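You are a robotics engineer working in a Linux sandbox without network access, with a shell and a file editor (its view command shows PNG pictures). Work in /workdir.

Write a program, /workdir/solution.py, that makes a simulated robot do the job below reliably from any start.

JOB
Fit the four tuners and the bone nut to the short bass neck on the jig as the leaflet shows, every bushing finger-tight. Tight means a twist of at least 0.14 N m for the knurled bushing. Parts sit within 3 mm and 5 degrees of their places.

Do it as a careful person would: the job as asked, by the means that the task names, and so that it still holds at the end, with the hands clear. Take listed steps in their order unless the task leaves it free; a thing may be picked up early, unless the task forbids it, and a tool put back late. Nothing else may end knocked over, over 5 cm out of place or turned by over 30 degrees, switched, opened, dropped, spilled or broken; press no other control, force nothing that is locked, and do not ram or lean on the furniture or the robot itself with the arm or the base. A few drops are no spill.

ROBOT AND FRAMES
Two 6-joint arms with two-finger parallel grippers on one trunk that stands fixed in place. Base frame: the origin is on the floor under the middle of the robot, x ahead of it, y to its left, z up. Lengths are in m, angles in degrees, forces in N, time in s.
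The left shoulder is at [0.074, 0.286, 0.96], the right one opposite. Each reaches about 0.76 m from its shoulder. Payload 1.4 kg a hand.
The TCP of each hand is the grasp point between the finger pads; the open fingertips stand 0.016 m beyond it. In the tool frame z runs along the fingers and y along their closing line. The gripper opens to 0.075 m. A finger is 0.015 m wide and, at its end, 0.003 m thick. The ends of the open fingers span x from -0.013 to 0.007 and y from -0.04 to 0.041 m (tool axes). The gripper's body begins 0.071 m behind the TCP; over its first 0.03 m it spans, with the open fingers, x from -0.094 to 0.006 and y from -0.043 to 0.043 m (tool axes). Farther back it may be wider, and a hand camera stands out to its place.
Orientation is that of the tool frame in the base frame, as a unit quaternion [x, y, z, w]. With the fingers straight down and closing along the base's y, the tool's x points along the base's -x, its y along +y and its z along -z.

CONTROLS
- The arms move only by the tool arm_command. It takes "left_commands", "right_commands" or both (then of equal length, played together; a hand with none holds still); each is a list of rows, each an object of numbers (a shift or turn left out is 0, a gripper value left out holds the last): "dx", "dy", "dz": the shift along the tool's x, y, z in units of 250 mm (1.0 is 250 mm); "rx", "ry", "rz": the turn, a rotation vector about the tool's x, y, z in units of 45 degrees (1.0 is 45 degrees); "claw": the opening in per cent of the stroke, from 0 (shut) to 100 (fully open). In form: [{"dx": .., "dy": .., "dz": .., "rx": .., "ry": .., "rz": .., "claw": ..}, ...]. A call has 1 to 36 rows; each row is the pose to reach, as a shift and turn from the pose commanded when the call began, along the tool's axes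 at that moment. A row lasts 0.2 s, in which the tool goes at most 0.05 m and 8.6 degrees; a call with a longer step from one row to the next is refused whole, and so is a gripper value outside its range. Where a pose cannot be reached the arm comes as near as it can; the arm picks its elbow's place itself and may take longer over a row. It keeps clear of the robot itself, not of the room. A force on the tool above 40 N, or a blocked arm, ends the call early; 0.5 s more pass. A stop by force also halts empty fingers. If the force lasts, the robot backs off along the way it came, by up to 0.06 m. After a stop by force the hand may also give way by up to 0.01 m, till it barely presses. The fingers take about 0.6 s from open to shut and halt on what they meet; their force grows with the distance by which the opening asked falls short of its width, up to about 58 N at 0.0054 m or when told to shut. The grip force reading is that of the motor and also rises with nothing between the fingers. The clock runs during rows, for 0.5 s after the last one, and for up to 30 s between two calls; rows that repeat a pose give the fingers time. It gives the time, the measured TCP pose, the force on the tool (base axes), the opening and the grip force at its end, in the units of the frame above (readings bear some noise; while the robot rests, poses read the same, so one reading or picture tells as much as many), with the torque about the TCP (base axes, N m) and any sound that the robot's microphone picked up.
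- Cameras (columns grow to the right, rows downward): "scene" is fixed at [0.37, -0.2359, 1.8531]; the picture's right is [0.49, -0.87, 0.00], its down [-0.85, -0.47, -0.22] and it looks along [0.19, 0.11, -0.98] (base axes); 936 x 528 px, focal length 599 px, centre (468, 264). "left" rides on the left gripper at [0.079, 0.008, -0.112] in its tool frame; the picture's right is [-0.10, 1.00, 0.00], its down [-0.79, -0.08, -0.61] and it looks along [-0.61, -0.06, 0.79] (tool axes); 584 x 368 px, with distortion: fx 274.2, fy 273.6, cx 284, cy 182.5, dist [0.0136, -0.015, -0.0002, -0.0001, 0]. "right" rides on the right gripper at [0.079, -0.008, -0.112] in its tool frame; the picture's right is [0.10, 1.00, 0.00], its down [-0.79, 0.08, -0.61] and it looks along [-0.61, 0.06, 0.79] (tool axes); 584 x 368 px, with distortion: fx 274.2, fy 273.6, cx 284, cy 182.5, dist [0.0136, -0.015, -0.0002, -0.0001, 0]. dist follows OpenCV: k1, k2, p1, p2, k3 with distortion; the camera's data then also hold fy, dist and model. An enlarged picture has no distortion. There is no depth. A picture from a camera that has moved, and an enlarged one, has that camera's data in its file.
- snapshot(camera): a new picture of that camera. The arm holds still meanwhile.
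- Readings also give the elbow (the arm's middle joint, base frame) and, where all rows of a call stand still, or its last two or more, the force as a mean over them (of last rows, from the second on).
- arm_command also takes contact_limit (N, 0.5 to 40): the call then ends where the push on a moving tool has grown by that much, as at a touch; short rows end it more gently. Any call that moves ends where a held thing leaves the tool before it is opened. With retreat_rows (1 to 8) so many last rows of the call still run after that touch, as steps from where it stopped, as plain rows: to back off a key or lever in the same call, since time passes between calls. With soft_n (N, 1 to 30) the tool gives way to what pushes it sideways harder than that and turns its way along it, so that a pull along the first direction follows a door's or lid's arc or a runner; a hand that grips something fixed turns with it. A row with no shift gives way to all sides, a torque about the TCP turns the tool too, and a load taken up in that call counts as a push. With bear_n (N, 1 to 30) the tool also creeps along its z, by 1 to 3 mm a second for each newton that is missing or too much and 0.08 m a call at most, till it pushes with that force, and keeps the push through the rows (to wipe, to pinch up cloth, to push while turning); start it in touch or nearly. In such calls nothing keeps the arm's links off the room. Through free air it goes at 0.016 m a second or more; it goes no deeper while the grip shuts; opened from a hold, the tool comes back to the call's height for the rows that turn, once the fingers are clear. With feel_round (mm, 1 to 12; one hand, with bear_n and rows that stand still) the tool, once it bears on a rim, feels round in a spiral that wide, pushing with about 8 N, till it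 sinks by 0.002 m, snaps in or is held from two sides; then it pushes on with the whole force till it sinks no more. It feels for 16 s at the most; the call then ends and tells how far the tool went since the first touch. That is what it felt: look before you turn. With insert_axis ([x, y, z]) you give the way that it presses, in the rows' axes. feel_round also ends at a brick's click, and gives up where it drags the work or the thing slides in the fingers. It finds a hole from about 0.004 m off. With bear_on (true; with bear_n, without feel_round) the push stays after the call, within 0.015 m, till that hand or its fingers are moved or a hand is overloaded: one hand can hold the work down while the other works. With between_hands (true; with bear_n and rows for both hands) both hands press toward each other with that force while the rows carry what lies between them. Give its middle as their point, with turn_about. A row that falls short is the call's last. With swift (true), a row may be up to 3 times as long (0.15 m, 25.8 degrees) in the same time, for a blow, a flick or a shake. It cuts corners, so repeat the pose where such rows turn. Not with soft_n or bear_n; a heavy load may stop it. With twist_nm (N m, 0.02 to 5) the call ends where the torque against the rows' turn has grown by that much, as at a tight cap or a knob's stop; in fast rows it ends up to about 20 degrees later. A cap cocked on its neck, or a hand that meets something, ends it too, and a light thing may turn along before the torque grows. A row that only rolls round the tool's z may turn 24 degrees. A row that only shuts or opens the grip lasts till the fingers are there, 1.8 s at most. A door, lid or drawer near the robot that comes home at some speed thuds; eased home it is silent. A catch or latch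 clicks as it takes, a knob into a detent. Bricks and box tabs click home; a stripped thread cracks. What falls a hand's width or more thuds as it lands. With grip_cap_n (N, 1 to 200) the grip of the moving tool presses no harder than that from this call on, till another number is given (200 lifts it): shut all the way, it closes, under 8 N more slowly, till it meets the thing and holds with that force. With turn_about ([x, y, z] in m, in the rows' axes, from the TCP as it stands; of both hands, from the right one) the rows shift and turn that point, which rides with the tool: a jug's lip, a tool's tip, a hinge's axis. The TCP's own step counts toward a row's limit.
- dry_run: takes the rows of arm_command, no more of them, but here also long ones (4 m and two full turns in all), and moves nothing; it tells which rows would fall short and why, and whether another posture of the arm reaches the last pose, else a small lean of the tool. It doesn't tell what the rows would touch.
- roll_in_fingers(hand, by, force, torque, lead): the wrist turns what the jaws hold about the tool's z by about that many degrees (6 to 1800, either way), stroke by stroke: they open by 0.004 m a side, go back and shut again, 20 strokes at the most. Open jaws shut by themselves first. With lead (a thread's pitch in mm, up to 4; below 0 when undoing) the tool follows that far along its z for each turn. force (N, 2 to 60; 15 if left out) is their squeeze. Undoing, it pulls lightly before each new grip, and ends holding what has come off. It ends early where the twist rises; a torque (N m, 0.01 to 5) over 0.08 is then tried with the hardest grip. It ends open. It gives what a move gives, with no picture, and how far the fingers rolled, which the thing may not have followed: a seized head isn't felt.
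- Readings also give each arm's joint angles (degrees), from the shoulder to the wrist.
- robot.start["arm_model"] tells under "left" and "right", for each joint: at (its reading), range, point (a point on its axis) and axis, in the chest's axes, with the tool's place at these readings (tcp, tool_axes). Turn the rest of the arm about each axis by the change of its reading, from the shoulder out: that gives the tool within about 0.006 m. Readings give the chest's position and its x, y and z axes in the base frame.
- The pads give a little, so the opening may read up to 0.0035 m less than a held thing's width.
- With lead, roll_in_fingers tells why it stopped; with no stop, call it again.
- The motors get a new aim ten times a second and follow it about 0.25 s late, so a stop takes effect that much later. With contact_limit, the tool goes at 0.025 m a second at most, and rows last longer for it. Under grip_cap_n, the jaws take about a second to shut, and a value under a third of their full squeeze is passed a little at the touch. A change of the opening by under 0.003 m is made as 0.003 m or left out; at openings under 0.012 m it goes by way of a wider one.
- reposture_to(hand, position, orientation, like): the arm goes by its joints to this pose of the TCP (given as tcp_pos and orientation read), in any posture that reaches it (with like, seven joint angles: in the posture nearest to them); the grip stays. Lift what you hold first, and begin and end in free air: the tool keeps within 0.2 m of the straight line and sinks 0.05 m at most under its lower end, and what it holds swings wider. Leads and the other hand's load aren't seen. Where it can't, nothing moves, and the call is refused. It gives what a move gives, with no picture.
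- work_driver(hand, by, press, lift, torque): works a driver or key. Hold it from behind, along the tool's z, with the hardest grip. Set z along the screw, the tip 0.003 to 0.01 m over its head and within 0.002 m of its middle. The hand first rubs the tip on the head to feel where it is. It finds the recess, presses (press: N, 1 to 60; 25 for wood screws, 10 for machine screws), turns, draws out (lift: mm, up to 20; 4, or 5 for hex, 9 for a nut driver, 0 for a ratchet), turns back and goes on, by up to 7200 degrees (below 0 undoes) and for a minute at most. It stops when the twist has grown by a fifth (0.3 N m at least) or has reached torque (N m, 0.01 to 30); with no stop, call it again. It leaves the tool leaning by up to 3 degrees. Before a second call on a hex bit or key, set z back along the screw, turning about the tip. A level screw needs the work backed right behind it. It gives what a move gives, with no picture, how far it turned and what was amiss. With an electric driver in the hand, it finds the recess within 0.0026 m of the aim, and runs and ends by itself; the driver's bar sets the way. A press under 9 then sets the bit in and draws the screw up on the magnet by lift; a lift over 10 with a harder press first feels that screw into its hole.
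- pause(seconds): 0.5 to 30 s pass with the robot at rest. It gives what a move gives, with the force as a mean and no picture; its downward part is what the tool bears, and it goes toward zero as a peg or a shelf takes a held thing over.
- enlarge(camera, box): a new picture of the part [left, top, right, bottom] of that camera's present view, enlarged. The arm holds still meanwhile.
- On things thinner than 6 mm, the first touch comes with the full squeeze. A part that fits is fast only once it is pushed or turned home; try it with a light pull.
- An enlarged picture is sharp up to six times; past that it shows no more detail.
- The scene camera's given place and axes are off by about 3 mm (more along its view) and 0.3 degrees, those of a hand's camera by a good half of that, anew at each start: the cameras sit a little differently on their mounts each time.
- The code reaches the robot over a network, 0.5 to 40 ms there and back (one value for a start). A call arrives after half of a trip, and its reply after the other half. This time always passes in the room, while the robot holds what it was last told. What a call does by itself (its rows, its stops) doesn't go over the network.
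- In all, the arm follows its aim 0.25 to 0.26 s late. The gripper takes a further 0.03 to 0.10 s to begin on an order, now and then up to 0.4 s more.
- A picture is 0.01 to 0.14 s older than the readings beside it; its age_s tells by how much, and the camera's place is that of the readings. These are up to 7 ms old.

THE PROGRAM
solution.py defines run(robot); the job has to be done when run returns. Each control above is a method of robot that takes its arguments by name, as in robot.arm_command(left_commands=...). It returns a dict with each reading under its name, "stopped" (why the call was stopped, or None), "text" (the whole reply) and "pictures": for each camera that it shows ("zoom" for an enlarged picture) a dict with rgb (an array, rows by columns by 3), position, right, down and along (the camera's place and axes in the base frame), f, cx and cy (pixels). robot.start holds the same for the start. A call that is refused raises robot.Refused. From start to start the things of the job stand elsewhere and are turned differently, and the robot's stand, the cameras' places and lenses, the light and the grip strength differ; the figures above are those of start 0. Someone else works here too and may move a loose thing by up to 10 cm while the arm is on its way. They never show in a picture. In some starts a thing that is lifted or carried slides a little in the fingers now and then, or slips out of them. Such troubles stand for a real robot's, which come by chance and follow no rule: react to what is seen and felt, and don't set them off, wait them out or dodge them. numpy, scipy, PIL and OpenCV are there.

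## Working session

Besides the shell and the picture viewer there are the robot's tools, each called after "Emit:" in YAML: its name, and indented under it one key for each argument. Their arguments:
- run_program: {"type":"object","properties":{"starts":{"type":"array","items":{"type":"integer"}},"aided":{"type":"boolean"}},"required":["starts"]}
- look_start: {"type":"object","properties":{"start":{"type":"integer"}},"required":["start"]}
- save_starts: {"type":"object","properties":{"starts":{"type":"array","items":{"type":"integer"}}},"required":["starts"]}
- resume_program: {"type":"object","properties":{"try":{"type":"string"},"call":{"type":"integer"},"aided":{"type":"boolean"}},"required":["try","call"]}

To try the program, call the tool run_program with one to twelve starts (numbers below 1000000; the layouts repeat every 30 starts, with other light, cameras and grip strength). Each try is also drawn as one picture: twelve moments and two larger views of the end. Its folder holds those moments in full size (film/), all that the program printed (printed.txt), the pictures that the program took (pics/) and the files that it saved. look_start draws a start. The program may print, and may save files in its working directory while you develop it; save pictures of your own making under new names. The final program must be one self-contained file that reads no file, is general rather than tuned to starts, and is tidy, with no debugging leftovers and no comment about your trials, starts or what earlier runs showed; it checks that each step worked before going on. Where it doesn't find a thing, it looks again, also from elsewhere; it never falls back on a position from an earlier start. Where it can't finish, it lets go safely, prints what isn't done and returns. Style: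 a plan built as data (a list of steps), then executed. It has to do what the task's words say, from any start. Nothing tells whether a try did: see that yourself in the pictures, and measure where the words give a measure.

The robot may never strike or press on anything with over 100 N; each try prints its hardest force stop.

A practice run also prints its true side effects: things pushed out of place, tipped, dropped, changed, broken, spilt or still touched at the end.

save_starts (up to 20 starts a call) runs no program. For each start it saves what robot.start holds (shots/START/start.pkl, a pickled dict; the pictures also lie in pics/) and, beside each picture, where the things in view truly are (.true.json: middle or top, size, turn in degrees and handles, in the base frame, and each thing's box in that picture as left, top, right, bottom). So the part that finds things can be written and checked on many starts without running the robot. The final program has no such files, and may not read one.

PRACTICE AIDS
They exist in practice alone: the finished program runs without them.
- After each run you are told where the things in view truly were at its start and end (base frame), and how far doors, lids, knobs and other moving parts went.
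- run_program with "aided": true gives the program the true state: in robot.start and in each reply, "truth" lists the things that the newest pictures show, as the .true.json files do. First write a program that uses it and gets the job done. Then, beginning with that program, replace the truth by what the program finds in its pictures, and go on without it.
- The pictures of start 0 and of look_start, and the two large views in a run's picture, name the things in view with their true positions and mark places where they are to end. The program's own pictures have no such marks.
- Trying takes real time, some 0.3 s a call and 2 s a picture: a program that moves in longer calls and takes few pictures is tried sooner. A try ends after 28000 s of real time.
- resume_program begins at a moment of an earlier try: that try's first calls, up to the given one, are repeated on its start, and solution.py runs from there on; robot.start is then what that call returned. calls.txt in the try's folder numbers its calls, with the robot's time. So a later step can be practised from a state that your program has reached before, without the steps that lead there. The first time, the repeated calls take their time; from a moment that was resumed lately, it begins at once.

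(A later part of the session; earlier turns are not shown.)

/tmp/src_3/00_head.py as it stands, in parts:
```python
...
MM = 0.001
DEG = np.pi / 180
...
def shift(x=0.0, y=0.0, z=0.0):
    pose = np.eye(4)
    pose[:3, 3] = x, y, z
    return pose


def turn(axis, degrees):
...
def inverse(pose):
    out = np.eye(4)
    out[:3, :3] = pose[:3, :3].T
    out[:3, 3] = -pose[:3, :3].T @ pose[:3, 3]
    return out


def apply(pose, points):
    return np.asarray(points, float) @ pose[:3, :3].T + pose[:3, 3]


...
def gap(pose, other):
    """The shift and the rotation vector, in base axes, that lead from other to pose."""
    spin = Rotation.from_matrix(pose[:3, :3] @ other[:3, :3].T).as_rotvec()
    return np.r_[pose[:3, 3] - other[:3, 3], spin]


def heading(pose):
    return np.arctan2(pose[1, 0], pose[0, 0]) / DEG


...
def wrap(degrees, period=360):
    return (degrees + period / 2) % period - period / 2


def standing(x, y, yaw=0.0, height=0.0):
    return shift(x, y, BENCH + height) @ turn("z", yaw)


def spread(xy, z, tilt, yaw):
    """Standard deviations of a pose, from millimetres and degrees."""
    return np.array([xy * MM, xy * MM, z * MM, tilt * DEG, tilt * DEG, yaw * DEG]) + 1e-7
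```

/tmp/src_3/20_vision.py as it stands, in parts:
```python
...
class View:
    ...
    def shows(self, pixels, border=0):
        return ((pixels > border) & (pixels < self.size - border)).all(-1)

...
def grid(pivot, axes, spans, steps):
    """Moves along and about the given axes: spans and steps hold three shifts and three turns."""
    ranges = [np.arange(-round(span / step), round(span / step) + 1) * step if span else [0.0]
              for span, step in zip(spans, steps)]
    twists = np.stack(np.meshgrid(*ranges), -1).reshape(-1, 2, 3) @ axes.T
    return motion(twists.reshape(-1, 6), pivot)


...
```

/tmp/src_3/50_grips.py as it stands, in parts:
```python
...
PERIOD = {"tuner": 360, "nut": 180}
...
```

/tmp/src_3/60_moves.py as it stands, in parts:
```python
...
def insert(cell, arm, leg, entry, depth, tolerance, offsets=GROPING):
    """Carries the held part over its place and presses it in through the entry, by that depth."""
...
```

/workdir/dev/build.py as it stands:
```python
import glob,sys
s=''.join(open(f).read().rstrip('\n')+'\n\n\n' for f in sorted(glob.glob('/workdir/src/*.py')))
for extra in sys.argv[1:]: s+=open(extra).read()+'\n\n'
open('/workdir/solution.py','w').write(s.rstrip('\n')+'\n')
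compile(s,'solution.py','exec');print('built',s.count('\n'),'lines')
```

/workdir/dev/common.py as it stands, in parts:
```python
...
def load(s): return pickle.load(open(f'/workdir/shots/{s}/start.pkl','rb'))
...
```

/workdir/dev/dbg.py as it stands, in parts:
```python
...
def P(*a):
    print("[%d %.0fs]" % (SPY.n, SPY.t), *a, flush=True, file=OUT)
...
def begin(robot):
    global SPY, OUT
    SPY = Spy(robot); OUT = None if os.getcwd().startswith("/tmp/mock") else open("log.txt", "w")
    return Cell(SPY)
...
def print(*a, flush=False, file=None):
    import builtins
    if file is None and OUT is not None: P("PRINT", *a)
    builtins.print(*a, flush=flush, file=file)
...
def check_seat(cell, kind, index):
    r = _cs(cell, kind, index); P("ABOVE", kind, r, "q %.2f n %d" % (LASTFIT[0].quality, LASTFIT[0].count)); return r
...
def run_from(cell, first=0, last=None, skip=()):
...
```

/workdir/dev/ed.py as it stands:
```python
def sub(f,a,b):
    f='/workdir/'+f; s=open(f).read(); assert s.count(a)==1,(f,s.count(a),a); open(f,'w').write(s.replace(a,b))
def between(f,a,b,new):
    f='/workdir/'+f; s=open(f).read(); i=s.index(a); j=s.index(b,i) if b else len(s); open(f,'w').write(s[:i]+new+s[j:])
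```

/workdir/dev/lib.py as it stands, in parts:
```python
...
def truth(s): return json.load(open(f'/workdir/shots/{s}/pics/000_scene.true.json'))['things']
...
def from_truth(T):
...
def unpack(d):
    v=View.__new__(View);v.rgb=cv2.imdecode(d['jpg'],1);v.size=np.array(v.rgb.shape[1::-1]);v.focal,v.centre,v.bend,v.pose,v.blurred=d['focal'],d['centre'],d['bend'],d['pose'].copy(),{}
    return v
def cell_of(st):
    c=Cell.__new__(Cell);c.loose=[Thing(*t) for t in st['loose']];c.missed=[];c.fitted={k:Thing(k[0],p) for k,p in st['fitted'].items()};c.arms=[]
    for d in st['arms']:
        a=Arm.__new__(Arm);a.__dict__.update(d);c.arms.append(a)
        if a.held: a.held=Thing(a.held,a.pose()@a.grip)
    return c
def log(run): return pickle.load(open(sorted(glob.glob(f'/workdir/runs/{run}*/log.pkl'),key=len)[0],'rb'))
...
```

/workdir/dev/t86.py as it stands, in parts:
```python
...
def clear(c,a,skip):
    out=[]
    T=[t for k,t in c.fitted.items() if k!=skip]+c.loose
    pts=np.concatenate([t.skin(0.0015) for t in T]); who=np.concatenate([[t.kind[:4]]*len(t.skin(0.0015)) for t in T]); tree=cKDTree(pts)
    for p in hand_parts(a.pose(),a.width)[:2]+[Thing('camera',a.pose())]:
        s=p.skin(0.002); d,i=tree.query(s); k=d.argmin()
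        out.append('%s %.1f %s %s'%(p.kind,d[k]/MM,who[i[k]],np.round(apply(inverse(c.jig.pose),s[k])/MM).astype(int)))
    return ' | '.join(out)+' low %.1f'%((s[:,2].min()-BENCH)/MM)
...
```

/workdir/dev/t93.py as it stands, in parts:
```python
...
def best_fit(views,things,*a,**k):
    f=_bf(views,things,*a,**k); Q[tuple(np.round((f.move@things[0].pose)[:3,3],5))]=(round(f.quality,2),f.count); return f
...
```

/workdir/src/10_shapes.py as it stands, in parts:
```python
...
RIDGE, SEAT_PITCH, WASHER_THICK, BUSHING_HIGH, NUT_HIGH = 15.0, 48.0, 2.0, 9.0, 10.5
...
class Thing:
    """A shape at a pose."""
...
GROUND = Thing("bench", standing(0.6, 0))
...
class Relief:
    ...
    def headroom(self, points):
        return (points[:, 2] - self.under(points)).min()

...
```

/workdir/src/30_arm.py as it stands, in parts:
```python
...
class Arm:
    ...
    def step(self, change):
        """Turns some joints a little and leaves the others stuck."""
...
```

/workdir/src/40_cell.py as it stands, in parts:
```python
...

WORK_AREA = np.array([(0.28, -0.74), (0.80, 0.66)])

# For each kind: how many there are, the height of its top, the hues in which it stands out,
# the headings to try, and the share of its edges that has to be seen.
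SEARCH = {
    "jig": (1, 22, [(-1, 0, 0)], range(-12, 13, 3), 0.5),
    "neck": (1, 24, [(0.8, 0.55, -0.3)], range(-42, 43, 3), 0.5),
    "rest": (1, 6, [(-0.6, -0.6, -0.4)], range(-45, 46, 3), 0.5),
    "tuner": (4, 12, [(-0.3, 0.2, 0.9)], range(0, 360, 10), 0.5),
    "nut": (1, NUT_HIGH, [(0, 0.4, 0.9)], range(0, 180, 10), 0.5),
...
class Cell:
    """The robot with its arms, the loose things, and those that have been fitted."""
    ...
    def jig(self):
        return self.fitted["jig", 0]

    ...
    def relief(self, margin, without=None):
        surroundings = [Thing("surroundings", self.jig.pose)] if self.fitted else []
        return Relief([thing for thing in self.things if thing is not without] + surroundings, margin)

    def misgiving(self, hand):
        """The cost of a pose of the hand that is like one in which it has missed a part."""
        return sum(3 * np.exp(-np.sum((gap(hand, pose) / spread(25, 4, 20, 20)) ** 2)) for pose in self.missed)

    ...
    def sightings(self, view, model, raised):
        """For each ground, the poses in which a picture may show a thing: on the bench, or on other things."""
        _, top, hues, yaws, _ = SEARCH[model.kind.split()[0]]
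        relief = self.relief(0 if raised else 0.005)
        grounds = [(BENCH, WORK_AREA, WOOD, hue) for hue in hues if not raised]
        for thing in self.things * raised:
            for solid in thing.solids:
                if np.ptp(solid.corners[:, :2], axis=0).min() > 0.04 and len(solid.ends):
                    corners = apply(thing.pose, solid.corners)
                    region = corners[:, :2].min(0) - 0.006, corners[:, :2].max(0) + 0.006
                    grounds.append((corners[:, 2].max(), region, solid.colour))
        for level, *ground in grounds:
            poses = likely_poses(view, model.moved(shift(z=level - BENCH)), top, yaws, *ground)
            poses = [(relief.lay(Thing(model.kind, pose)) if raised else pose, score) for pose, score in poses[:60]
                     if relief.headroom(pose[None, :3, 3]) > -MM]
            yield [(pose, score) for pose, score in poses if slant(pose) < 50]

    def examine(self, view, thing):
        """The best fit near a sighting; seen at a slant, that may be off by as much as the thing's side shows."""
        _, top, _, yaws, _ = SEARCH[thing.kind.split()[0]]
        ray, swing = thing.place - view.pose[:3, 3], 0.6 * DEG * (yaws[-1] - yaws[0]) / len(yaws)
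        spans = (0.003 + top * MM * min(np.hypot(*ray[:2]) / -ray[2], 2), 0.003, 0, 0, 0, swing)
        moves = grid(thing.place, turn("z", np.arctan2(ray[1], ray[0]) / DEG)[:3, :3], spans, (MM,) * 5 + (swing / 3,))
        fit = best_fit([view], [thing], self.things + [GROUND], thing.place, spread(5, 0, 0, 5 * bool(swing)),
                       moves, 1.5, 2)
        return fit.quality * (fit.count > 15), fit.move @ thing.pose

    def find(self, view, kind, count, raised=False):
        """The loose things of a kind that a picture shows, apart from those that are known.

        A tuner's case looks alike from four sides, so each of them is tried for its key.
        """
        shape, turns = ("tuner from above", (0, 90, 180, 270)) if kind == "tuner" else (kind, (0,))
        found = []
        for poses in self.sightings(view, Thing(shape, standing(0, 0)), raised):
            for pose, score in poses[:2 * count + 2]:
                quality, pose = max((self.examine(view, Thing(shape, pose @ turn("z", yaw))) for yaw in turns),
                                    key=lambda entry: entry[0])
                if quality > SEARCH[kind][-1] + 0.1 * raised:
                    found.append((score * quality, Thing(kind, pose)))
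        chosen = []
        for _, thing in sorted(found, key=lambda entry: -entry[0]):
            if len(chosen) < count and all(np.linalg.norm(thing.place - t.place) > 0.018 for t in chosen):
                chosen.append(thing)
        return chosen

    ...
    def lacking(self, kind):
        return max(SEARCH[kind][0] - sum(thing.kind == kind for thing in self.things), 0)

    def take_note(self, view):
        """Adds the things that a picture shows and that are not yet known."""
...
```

```bash
cd /workdir; python - <<'E'
import sys; sys.path.insert(0,'dev')
from ed import *
between('src/40_cell.py','    def examine(self, view, thing)','        chosen = []','''    def examine(self, view, thing):
        """The best fit near a sighting, with its pose; seen at a slant, that may be off by the side that shows."""
        _, top, _, yaws, _ = SEARCH[thing.kind.split()[0]]
        ray, swing = thing.place - view.pose[:3, 3], 0.6 * DEG * (yaws[-1] - yaws[0]) / len(yaws)
        spans = (0.003 + top * MM * min(np.hypot(*ray[:2]) / -ray[2], 2), 0.003, 0, 0, 0, swing)
        moves = grid(thing.place, turn("z", np.arctan2(ray[1], ray[0]) / DEG)[:3, :3], spans, (MM,) * 5 + (swing / 3,))
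        fit = best_fit([view], [thing], self.things + [GROUND], thing.place, spread(5, 0, 0, 5 * bool(swing)),
                       moves, 1.5, 2)
        return fit, fit.move @ thing.pose

    def find(self, view, kind, count, raised=False):
        """The loose things of a kind that a picture shows, apart from those that are known.

        A tuner's case looks alike from four sides, so each of them is tried for its key.
        """
        shape, turns = ("tuner from above", (0, 90, 180, 270)) if kind == "tuner" else (kind, (0,))
        found = []
        for poses in self.sightings(view, Thing(shape, standing(0, 0)), raised):
            for pose, score in poses[:2 * count + 2]:
                fit, pose = max((self.examine(view, Thing(shape, pose @ turn("z", yaw))) for yaw in turns),
                                key=lambda entry: (entry[0].quality - 0.45) * entry[0].count)
                if fit.count > 15 and fit.quality > 0.5 + 0.12 * raised and score * fit.quality > SEARCH[kind][-1]:
                    found.append((score * fit.quality, Thing(kind, pose)))
''')
sub('src/40_cell.py','''                     if relief.headroom(pose[None, :3, 3]) > -MM]
''','''                     if relief.headroom(pose[None, :3, 3]) > -MM and self.on_bench(pose[:3, 3])]
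''')
sub('src/40_cell.py','''    def misgiving(self, hand):''','''    def on_bench(self, place):
        return not self.fitted or apply(inverse(self.jig.pose), place)[0] > BENCH_EDGE

    def misgiving(self, hand):''')
sub('src/40_cell.py','WORK_AREA = np.array([(0.28, -0.74), (0.80, 0.66)])\n','WORK_AREA = np.array([(0.28, -0.74), (0.80, 0.66)])\nBENCH_EDGE = -0.3\n')
E
sed -i 's/, 0\.[56]),$/, 0.0),/' src/40_cell.py; sed -n 1,20p src/40_cell.py
cd dev; cat > t96.py <<'E'
from lib import *
import sys
_ex=Cell.examine; _si=Cell.sightings; REC=[]; SC={}
def examine(self,view,thing):
    r=_ex(self,view,thing); REC.append((thing.kind.split()[0],r[0].quality,r[1],(r[0].quality-0.45)*r[0].count,SC[tuple(np.round(thing.place,5))])); return r
def sightings(self,*a):
    for poses in _si(self,*a):
        for p,s in poses: SC[tuple(np.round(p[:3,3],5))]=s
        yield poses
Cell.examine=examine; Cell.sightings=sightings
for d in sorted(sum((glob.glob('/workdir/runs/%s*/log.pkl'%a) for a in sys.argv[2:]),[]))[int(sys.argv[1])::2]:
    s=int(d.split('start')[1].split('/')[0])
    L=pickle.load(open(d,'rb')); P=[x for x in L if x['tag']=='panorama']
    if not P or P[0]['state']['fitted']: continue
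    e=P[0]; T=from_truth(truth(s%30)); REC.clear(); t0=time.time()
    v=unpack(e['view']); c=cell_of(e['state']); c.take_note(v)
    out=[]; off=np.median([t.place-min([o for o in T if o.kind==t.kind],key=lambda o:np.linalg.norm(o.place-t.place)).place for t in c.loose],0)
    for t in c.loose:
        o=min([o for o in T if o.kind==t.kind],key=lambda o:np.linalg.norm(o.place-t.place))
        g=gap(t.pose,o.pose); yaw=wrap(g[5]/DEG,PERIOD.get(t.kind,360 if t.kind in('neck','rest') else 1e-3))
        if np.linalg.norm(g[:3]-off)>0.008 or abs(yaw)>4: out.append('BAD %s %s %.0f'%(t.kind,np.round((g[:3]-off)/MM),yaw))
    T.append(Thing('jig',shift(*-off)@c.jig.pose))
    for k in ('jig','neck','rest','tuner','nut','bushing'):
        good={};bad=[0]; rev=[0]; ev={}
        for kind,q,p,evi,sc in REC:
            if kind!=k: continue
            o=min([o for o in T if o.kind==k],key=lambda o:np.linalg.norm(o.place+off-p[:3,3])); dd=np.linalg.norm(o.place+off-p[:3,3])
            if dd<0.009 and (k=='bushing' or abs(wrap(heading(p)-heading(o.pose),PERIOD.get(k,360)))<10): good[id(o)]=max(good.get(id(o),0),q*sc); ev[id(o)]=max(ev.get(id(o),0),evi)
            elif dd>0.02 and q>0.5: bad.append(q*sc)
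        if k=='tuner':
            for o in T:
                if o.kind==k: rev.append(max([evi for kind,q,p,evi,_ in REC if kind==k and np.linalg.norm(o.place+off-p[:3,3])<0.02 and abs(wrap(heading(p)-heading(o.pose)))>10]+[0])-ev.get(id(o),0))
        out.append('%s %.2f/%.2f'%(k[:3],min(good.values()) if good else 0,max(bad))+(' m %.0f'%-max(rev[1:]) if k=='tuner' else ''))
    print(d.split('/')[3],{k:c.lacking(k) for k in SEARCH if c.lacking(k)},' | '.join(out),flush=True)
E
(python t96.py 0 041 '03[456]' > /tmp/a0 & python t96.py 1 041 '03[456]' > /tmp/a1; wait); cat /tmp/a0 /tmp/a1
```

```text
# ---------------------------------------------------------------- the bench and what is on it

WORK_AREA = np.array([(0.28, -0.74), (0.80, 0.66)])
BENCH_EDGE = -0.3

# For each kind: how many there are, the height of its top, the hues in which it stands out,
# the headings to try, and the share of its edges that has to be seen.
SEARCH = {
    "jig": (1, 22, [(-1, 0, 0)], range(-12, 13, 3), 0.0),
    "neck": (1, 24, [(0.8, 0.55, -0.3)], range(-42, 43, 3), 0.0),
    "rest": (1, 6, [(-0.6, -0.6, -0.4)], range(-45, 46, 3), 0.0),
    "tuner": (4, 12, [(-0.3, 0.2, 0.9)], range(0, 360, 10), 0.0),
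    "nut": (1, NUT_HIGH, [(0, 0.4, 0.9)], range(0, 180, 10), 0.0),
    "bushing": (4, BUSHING_HIGH, [(0.6, 0.3, -0.75), (0.35, 0, -1), (0.7, 0.7, 0)], [0], 0.0),
    "washer": (4, WASHER_THICK, [(-0.6, -0.4, -0.1)], [0], 0.0),
}


def hand_pose(place, yaw, lean):
    """A hand with a level closing line whose fingers lean from straight down toward a heading."""
034_start1 {} jig 0.54/0.31 | nec 0.80/0.00 | res 0.77/0.40 | tun 0.73/0.00 m 27 | nut 0.80/0.00 | bus 0.91/0.00
034_start11 {} jig 0.59/0.35 | nec 0.77/0.00 | res 0.70/0.38 | tun 0.60/0.00 m 21 | nut 0.86/0.00 | bus 0.88/0.00
034_start4 {} jig 0.51/0.31 | nec 0.64/0.00 | res 0.70/0.00 | tun 0.60/0.00 m 24 | nut 0.85/0.00 | bus 0.94/0.00
034_start7 {} jig 0.61/0.37 | nec 0.72/0.00 | res 0.65/0.34 | tun 0.68/0.00 m 20 | nut 0.74/0.00 | bus 0.94/0.00
035_start15 {} jig 0.48/0.29 | nec 0.76/0.00 | res 0.72/0.55 | tun 0.71/0.00 m 27 | nut 0.78/0.00 | bus 0.92/0.00
035_start2 {} jig 0.57/0.32 | nec 0.82/0.00 | res 0.61/0.31 | tun 0.74/0.00 m 34 | nut 0.55/0.00 | bus 0.96/0.00
035_start5 {} jig 0.56/0.34 | nec 0.76/0.00 | res 0.67/0.00 | tun 0.63/0.00 m 26 | nut 0.80/0.00 | bus 0.94/0.00
036_start30 {} jig 0.60/0.35 | nec 0.79/0.00 | res 0.76/0.00 | tun 0.62/0.00 m 20 | nut 0.80/0.00 | bus 0.96/0.00
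036_start34 {} jig 0.56/0.33 | nec 0.58/0.00 | res 0.62/0.47 | tun 0.57/0.00 m 9 | nut 0.62/0.00 | bus 0.92/0.00
036_start39 {} jig 0.64/0.38 | nec 0.75/0.00 | res 0.61/0.43 | tun 0.59/0.00 m 18 | nut 0.65/0.00 | bus 0.93/0.00
036_start41 {} jig 0.54/0.30 | nec 0.80/0.00 | res 0.66/0.36 | tun 0.61/0.00 m 32 | nut 0.71/0.00 | bus 0.94/0.00
041_start135 {} jig 0.60/0.31 | nec 0.60/0.00 | res 0.76/0.53 | tun 0.33/0.00 m 5 | nut 0.70/0.23 | bus 0.90/0.00
041_start44 {} jig 0.49/0.00 | nec 0.61/0.00 | res 0.66/0.50 | tun 0.32/0.00 m 16 | nut 0.76/0.00 | bus 0.48/0.00
041_start74 {} jig 0.51/0.00 | nec 0.68/0.00 | res 0.74/0.57 | tun 0.31/0.00 m 12 | nut 0.70/0.00 | bus 0.45/0.00
041_start76 {'washer': 2} jig 0.54/0.33 | nec 0.60/0.00 | res 0.70/0.26 | tun 0.35/0.00 m 12 | nut 0.61/0.00 | bus 0.44/0.00
034_start10 {} jig 0.61/0.38 | nec 0.75/0.00 | res 0.60/0.41 | tun 0.66/0.00 m 19 | nut 0.62/0.00 | bus 0.88/0.00
034_start12 {} jig 0.57/0.36 | nec 0.72/0.00 | res 0.67/0.55 | tun 0.74/0.00 m 23 | nut 0.75/0.00 | bus 0.95/0.00
034_start5 {} jig 0.56/0.34 | nec 0.76/0.00 | res 0.67/0.00 | tun 0.63/0.00 m 26 | nut 0.80/0.00 | bus 0.94/0.00
034_start8 {} jig 0.65/0.39 | nec 0.81/0.00 | res 0.73/0.45 | tun 0.68/0.00 m 15 | nut 0.82/0.00 | bus 0.92/0.00
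035_start16 {} jig 0.55/0.32 | nec 0.81/0.00 | res 0.77/0.28 | tun 0.71/0.00 m 16 | nut 0.80/0.00 | bus 0.86/0.00
035_start3 {} jig 0.61/0.36 | nec 0.82/0.00 | res 0.74/0.32 | tun 0.73/0.00 m 25 | nut 0.76/0.00 | bus 0.97/0.00
035_start9 {} jig 0.54/0.32 | nec 0.79/0.00 | res 0.73/0.48 | tun 0.75/0.00 m 27 | nut 0.75/0.00 | bus 0.90/0.00
036_start33 {} jig 0.65/0.39 | nec 0.78/0.00 | res 0.68/0.29 | tun 0.68/0.00 m 20 | nut 0.78/0.00 | bus 0.96/0.00
036_start35 {} jig 0.60/0.38 | nec 0.61/0.23 | res 0.73/0.00 | tun 0.38/0.00 m 10 | nut 0.56/0.00 | bus 0.45/0.00
036_start40 {} jig 0.66/0.40 | nec 0.79/0.00 | res 0.61/0.44 | tun 0.67/0.00 m 21 | nut 0.77/0.00 | bus 0.90/0.00
036_start46 {'rest': 1, 'nut': 1, 'bushing': 2, 'washer': 4} jig 0.70/0.40 | nec 0.76/0.23 | res 0.00/0.00 | tun 0.46/0.18 m 18 | nut 0.00/0.00 | bus 0.61/0.00
041_start32 {} jig 0.44/0.24 | nec 0.58/0.00 | res 0.83/0.45 | tun 0.20/0.00 m 6 | nut 0.56/0.27 | bus 0.79/0.00
041_start46 {} jig 0.70/0.40 | nec 0.73/0.23 | res 0.77/0.22 | tun 0.44/0.00 m 17 | nut 0.51/0.00 | bus 0.56/0.18
041_start75 {} jig 0.60/0.34 | nec 0.71/0.00 | res 0.62/0.00 | tun 0.30/0.00 m 11 | nut 0.76/0.31 | bus 0.51/0.00
041_start97 {} jig 0.49/0.28 | nec 0.54/0.00 | res 0.71/0.37 | tun 0.26/0.00 m 15 | nut 0.62/0.00 | bus 0.85/0.00
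```

```bash
cd /workdir; python - <<'E'
import sys; sys.path.insert(0,'dev')
from ed import *
between('src/40_cell.py','# For each kind: how many','def hand_pose','''# For each kind: how many there are, the height of its top, the hues in which it stands out,
# the headings to try, and how well the picture has to match at the least.
SEARCH = {
    "jig": (1, 22, [(-1, 0, 0)], range(-12, 13, 3), 0.25),
    "neck": (1, 24, [(0.8, 0.55, -0.3)], range(-42, 43, 3), 0.3),
    "rest": (1, 6, [(-0.6, -0.6, -0.4)], range(-45, 46, 3), 0.4),
    "tuner": (4, 12, [(-0.55, 0, 1)], range(0, 360, 10), 0.2),
    "nut": (1, NUT_HIGH, [(0, 0.4, 0.9)], range(0, 180, 10), 0.42),
    "bushing": (4, BUSHING_HIGH, [(0.6, 0.3, -0.75), (0.35, 0, -1), (0.7, 0.7, 0)], [0], 0.3),
    "washer": (4, WASHER_THICK, [(-0.6, -0.4, -0.1)], [0], 0.2),
}


''')
E
cd dev; (python t96.py 0 041 '036' > /tmp/a0 & python t96.py 1 041 '036' > /tmp/a1; wait); cat /tmp/a0 /tmp/a1
```

```text
036_start30 {} jig 0.60/0.35 | nec 0.79/0.00 | res 0.76/0.00 | tun 0.61/0.00 m 20 | nut 0.80/0.00 | bus 0.96/0.00
036_start34 {} jig 0.56/0.33 | nec 0.58/0.00 | res 0.62/0.47 | tun 0.54/0.00 m 9 | nut 0.62/0.00 | bus 0.92/0.00
036_start39 {} jig 0.64/0.38 | nec 0.75/0.00 | res 0.61/0.43 | tun 0.60/0.00 m 18 | nut 0.65/0.00 | bus 0.93/0.00
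036_start41 {} jig 0.54/0.30 | nec 0.80/0.00 | res 0.66/0.36 | tun 0.59/0.00 m 32 | nut 0.71/0.00 | bus 0.94/0.00
041_start135 {} jig 0.60/0.31 | nec 0.60/0.00 | res 0.76/0.53 | tun 0.37/0.00 m 5 | nut 0.70/0.23 | bus 0.90/0.00
041_start44 {} jig 0.49/0.00 | nec 0.61/0.00 | res 0.66/0.50 | tun 0.38/0.00 m 16 | nut 0.76/0.00 | bus 0.48/0.00
041_start74 {} jig 0.51/0.00 | nec 0.68/0.00 | res 0.74/0.57 | tun 0.43/0.00 m 12 | nut 0.70/0.00 | bus 0.45/0.00
041_start76 {'washer': 2} jig 0.54/0.33 | nec 0.60/0.00 | res 0.70/0.26 | tun 0.37/0.00 m 12 | nut 0.61/0.00 | bus 0.44/0.00
036_start33 {} jig 0.65/0.39 | nec 0.78/0.00 | res 0.68/0.29 | tun 0.66/0.00 m 20 | nut 0.78/0.00 | bus 0.96/0.00
036_start35 {} jig 0.60/0.38 | nec 0.61/0.23 | res 0.73/0.00 | tun 0.41/0.00 m 10 | nut 0.56/0.00 | bus 0.45/0.00
036_start40 {} jig 0.66/0.40 | nec 0.79/0.00 | res 0.61/0.44 | tun 0.66/0.00 m 21 | nut 0.77/0.00 | bus 0.90/0.00
036_start46 {'rest': 1, 'nut': 1, 'bushing': 2, 'washer': 4} jig 0.70/0.40 | nec 0.76/0.23 | res 0.00/0.00 | tun 0.49/0.21 m 18 | nut 0.00/0.00 | bus 0.61/0.00
041_start32 {} BAD tuner [ 1. -4.  0.] -6 | jig 0.44/0.24 | nec 0.58/0.00 | res 0.83/0.45 | tun 0.25/0.00 m 5 | nut 0.56/0.26 | bus 0.79/0.00
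041_start46 {} jig 0.70/0.40 | nec 0.73/0.23 | res 0.77/0.22 | tun 0.48/0.00 m 17 | nut 0.51/0.00 | bus 0.56/0.18
041_start75 {} jig 0.60/0.34 | nec 0.71/0.00 | res 0.62/0.00 | tun 0.33/0.00 m 13 | nut 0.76/0.31 | bus 0.51/0.00
041_start97 {} jig 0.49/0.28 | nec 0.54/0.00 | res 0.71/0.37 | tun 0.34/0.00 m 15 | nut 0.62/0.00 | bus 0.85/0.00
```

```bash
cd /workdir; sed -i 's/range(0, 360, 10), 0.2)/range(0, 360, 10), 0.15)/' src/40_cell.py; cat > dev/e14.py <<'E'
_co = carry_out
def audit(cell, kinds):
    for kind in kinds:
        for i in range(1 if kind == "nut" else 4):
            loose, fitted = list(cell.loose), dict(cell.fitted)
            there = cell.fitted.pop((kind, i), None) is not None
            P("AUDIT", kind, i, "there" if there else "empty", "OK" if check_seat(cell, kind, i) == there else "WRONG")
            cell.loose, cell.fitted = loose, fitted
def carry_out(cell, step):
    r = _co(cell, step)
    if r and step.index == 3 or r and step.fits == "neck":
        with contextlib.suppress(Setback):
            audit(cell, {"tuner": ["tuner"], "neck": ["washer", "nut"], "washer": ["washer", "bushing"], "bushing": ["bushing"]}[step.fits])
    return r
def run(robot):
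    run_from(begin(robot), skip=(tighten,))
E
python dev/build.py dev/dbg.py dev/e14.py; awk 'length>120{print FILENAME": "FNR}' src/*; cat dev/mock.py | head -70
```

```text
built 2152 lines
"""Kinematic mock: perfect looks, ideal friction. usage: mock.py start..."""
import sys,pickle,os,numpy as np,time
G={'__name__':'sol'};exec(compile(open(os.environ.get('SOL','/workdir/solution.py')).read(),'/workdir/solution.py','exec'),G)
globals().update({k:v for k,v in G.items() if not k.startswith('__')})
class Robot:
    Refused=RuntimeError
    def __init__(s,n):
        s.start=pickle.load(open(f'/workdir/shots/{n}/start.pkl','rb'));s.r=dict(s.start,stopped=None,text='');s.aim={};s.t=0;s.n=n
    def put(s,h,q):
        side=1 if h=='right' else -1
        s.r[h+'_joint angles']=np.insert(q,2,0);s.r[h+'_tcp_pos']=chain(side,q)[0][:3,3];s.r['time_s']=s.t
    def reposture_to(s,hand,like,**k):
        s.aim[hand]=np.delete(like,2);s.put(hand,s.aim[hand]);s.t+=2;return dict(s.r)
    def arm_command(s,**k):
        for h in('left','right'):
            rows=k.get(h+'_commands')
            if not rows: continue
            assert len(rows)<=36
            side=1 if h=='right' else -1;T0=chain(side,s.aim[h])[0];q=np.delete(s.r[h+'_joint angles'],2);A=[a for a in CELL[0].arms if a.name==h][0]
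            prev=np.zeros(6)
            for r in rows:
                cur=np.array([r[a] for a in('dx','dy','dz','rx','ry','rz')]);assert np.linalg.norm((cur-prev)[:3])*.25<.05;prev=cur
                T=T0@motion(np.array([r[a] for a in('dx','dy','dz','rx','ry','rz')])*np.repeat([.25,45*DEG],3),np.zeros(3))
                aim=s.aim[h]=joints_for(side,T);s.t+=.2
                for _ in range(2): q=np.clip(q,aim-A.lead(q,1),aim-A.lead(q,-1))
                if 'claw' in r: s.r[h+'_grip_width']=max(r['claw']*.00075,getattr(A,'mock_width',0))
            s.put(h,q)
        s.t+=.5;return dict(s.r)
    def pause(s,seconds): s.t+=seconds;return dict(s.r)
CELL=[]
def survey(self):
    CELL[:]=[self]
    for a in self.arms: self.park(a)
    if self.fitted: return
    L=pickle.load(open(f'/workdir/dev/layouts.pkl','rb'))[self.robot.r.n if hasattr(self.robot.r,'n') else self.robot.n]
    self.loose=[Thing(*t) for t in L if t[0]!='jig'];self.fitted['jig',0]=[Thing(*t) for t in L if t[0]=='jig'][0]
def look(self,arm,*a,**k):
    if arm.mount is None: arm.errors[3]=float(os.environ.get('P','0').split(',')[-1 if arm.side>0 else 0]);arm.q=arm.reading+arm.nudge(arm.reading)
    arm.mount=np.eye(4)
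Cell.survey=survey;Cell.look=look;Cell.refit=lambda *a,**k:0.9;Cell.close_up=lambda *a:None;Spanner.look=lambda s:None;G["_cs"]=lambda c,k,i:G["accept"](c,[t for t in c.loose if t.kind==k][-1],i);G["LASTFIT"][:]=[type("F",(),dict(quality=1,count=1))]
if os.path.exists('/workdir/dev/mock_extra.py'): exec(open('/workdir/dev/mock_extra.py').read())
os.makedirs('/tmp/mock',exist_ok=True);os.chdir('/tmp/mock')
for n in sys.argv[1:]:
    t0=time.time();R=Robot(int(n));G['run'](R);print('mock',n,'sim %.0f s, cpu %.0f s'%(R.t,time.time()-t0))
```

```bash
cd /workdir; python dev/build.py dev/dbg.py dev/e11.py; (python dev/mock.py 17 > /tmp/a0 2>&1 & python dev/mock.py 18 > /tmp/a1 2>&1; wait); for f in /tmp/a0 /tmp/a1; do grep -E "LEG|PRINT|LEFT|mock|Error|:" $f | cut -c1-130| tail -32; done; python dev/build.py dev/dbg.py dev/e14.py
```

```text
built 2138 lines
Traceback (most recent call last):
  File "/workdir/dev/mock.py", line 19, in arm_command
IndexError: list index out of range
mock 17 sim 2 s, cpu 0 s
Traceback (most recent call last):
  File "/workdir/dev/mock.py", line 19, in arm_command
IndexError: list index out of range
mock 18 sim 2 s, cpu 0 s
built 2152 lines
```

```bash
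cd /workdir; sed -i 's/^CELL=\[\]$/CELL=[]\n_init=Cell.__init__\ndef init(s,r): CELL[:]=[s];_init(s,r)\nCell.__init__=init/' dev/mock.py; python dev/build.py dev/dbg.py dev/e11.py; (python dev/mock.py 17 > /tmp/a0 2>&1 & python dev/mock.py 18 > /tmp/a1 2>&1; wait); for f in /tmp/a0 /tmp/a1; do grep -E "LEG|PRINT|LEFT|mock|Error|:" $f | cut -c1-130| tail -22; done; python dev/build.py dev/dbg.py dev/e14.py
```

```text
built 2138 lines
[4 9s] LEG tuner left 483,459 y100 l44 -> 707,369 y18 l44 w 11.8 tilt 0.0 last cost 0.9 cpu 1.8
[7 20s] LEG tuner left 483,459 y100 l44 -> 707,369 y18 l44 w 11.8 tilt 0.0 last cost 0.9 cpu 1.8
[18 41s] LEG tuner left 460,326 y29 l0 -> 457,328 y-102 l0 w 11.8 tilt 0 stage cost 3.9 cpu 5.4
[30 62s] LEG tuner left 450,330 y-0 l44 -> 707,326 y0 l44 w 11.8 tilt 0.0 last cost 0.9 cpu 2.4
[41 82s] LEG tuner left 466,188 y-24 l44 -> 707,281 y0 l44 w 11.8 tilt 0.0 last cost 0.9 cpu 2.8
[52 102s] LEG tuner left 441,240 y16 l44 -> 707,236 y0 l44 w 11.8 tilt 0.0 last cost 0.9 cpu 2.6
[63 121s] LEG neck left y -285 cant 26 lean -35 roll 6 width 42.7 cost 3.7 cpu 2.6
[76 146s] LEG washer left 473,87 y-48 l44 -> 707,371 y0 l44 w 24.0 tilt 0.0 last cost 1.3 cpu 1.4
[88 166s] LEG washer left 473,39 y-48 l44 -> 707,327 y-12 l44 w 24.0 tilt 0.0 last cost 1.3 cpu 1.5
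[100 187s] LEG washer left 473,-9 y-48 l44 -> 707,283 y-18 l44 w 24.0 tilt 0.0 last cost 1.3 cpu 1.5
[112 207s] LEG washer left 473,-57 y-48 l44 -> 707,238 y-18 l44 w 24.0 tilt 0.0 last cost 1.3 cpu 1.4
[124 228s] LEG bushing left 411,-87 y-0 l44 -> 707,371 y0 l44 w 20.3 tilt 0.0 last cost 1.3 cpu 1.4
[136 250s] LEG bushing left 457,-225 y-36 l48 -> 707,328 y-24 l48 w 20.3 tilt 0.0 last cost 1.4 cpu 1.2
[148 273s] LEG bushing right 596,-300 y-108 l0 -> 447,-192 y-90 l0 w 20.3 tilt 0 stage cost 4.5 cpu 2.0
[152 289s] LEG bushing right 596,-300 y-108 l0 -> 447,-192 y-90 l0 w 20.3 tilt 0 stage cost 4.5 cpu 2.2
[164 310s] LEG bushing left 440,-189 y-12 l44 -> 707,283 y-18 l44 w 20.3 tilt 0.0 last cost 1.3 cpu 1.4
[177 342s] LEG bushing left 434,-271 y-60 l52 -> 707,240 y-36 l52 w 20.3 tilt 0.0 last cost 1.4 cpu 1.4
[189 365s] LEG nut right 520,-88 y45 l40 -> 442,150 y-0 l40 w 4.8 tilt 0 stage cost 4.7 cpu 0.2
[202 394s] LEG nut left 441,149 y0 l44 -> 695,191 y0 l44 w 4.8 tilt 0.0 last cost 0.9 cpu 0.1
[219 434s] LEFT []
mock 17 sim 435 s, cpu 42 s
[4 9s] LEG tuner left 573,410 y-15 l44 -> 705,309 y-0 l44 w 11.8 tilt 0.0 last cost 0.9 cpu 1.6
[7 20s] LEG tuner left 573,410 y-15 l44 -> 705,309 y-0 l44 w 11.8 tilt 0.0 last cost 0.9 cpu 1.6
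[18 37s] LEG tuner left 467,304 y91 l44 -> 706,267 y-24 l44 w 11.8 tilt 0.0 last cost 1.5 cpu 2.3
[29 60s] LEG tuner left 458,230 y-13 l44 -> 705,219 y-0 l44 w 11.8 tilt 0.0 last cost 0.9 cpu 2.4
[40 79s] LEG tuner left 461,120 y61 l48 -> 705,176 y-18 l48 w 11.8 tilt 0.0 last cost 1.0 cpu 2.6
[51 100s] LEG neck left y -270 cant 26 lean -35 roll 10 width 42.0 cost 5.6 cpu 2.4
[64 125s] LEG washer left 489,23 y-54 l44 -> 705,311 y-18 l44 w 24.0 tilt 0.0 last cost 1.3 cpu 1.5
[76 144s] LEG washer left 485,-24 y-54 l44 -> 705,266 y-18 l44 w 24.0 tilt 0.0 last cost 1.3 cpu 1.6
[88 164s] LEG washer left 480,-72 y-54 l44 -> 705,221 y-18 l44 w 24.0 tilt 0.0 last cost 1.3 cpu 1.4
[100 185s] LEG washer left 475,-120 y-54 l48 -> 705,178 y-30 l48 w 24.0 tilt 0.0 last cost 1.4 cpu 1.3
[112 205s] LEG bushing left 412,-173 y-0 l44 -> 705,309 y-0 l44 w 20.3 tilt 0.0 last cost 1.3 cpu 1.4
[124 227s] LEG bushing right 547,-316 y102 l0 -> 444,31 y150 l0 w 20.3 tilt 0 stage cost 4.3 cpu 2.6
[128 244s] LEG bushing right 547,-316 y102 l0 -> 444,31 y150 l0 w 20.3 tilt 0 stage cost 4.3 cpu 2.5
[140 266s] LEG bushing left 440,27 y18 l44 -> 705,266 y-18 l44 w 20.3 tilt 0.0 last cost 1.3 cpu 1.4
[154 298s] LEG bushing right 446,-293 y108 l0 -> 444,31 y150 l0 w 20.3 tilt 0 stage cost 4.3 cpu 2.6
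[167 329s] LEG bushing left 440,27 y18 l44 -> 705,221 y-18 l44 w 20.3 tilt 0.0 last cost 1.3 cpu 1.6
[181 362s] LEG bushing right 517,-397 y96 l0 -> 444,31 y150 l0 w 20.3 tilt 0 stage cost 4.4 cpu 2.6
[194 392s] LEG bushing left 439,27 y18 l48 -> 705,178 y-30 l48 w 20.3 tilt 0.0 last cost 1.4 cpu 1.6
[208 425s] LEG nut right 679,-328 y39 l44 -> 440,30 y-0 l44 w 4.8 tilt 0 stage cost 4.8 cpu 0.2
[222 456s] LEG nut left 439,29 y-0 l48 -> 692,129 y-0 l48 w 4.8 tilt 0.0 last cost 1.0 cpu 0.1
[239 497s] LEFT []
mock 18 sim 497 s, cpu 43 s
built 2152 lines
```

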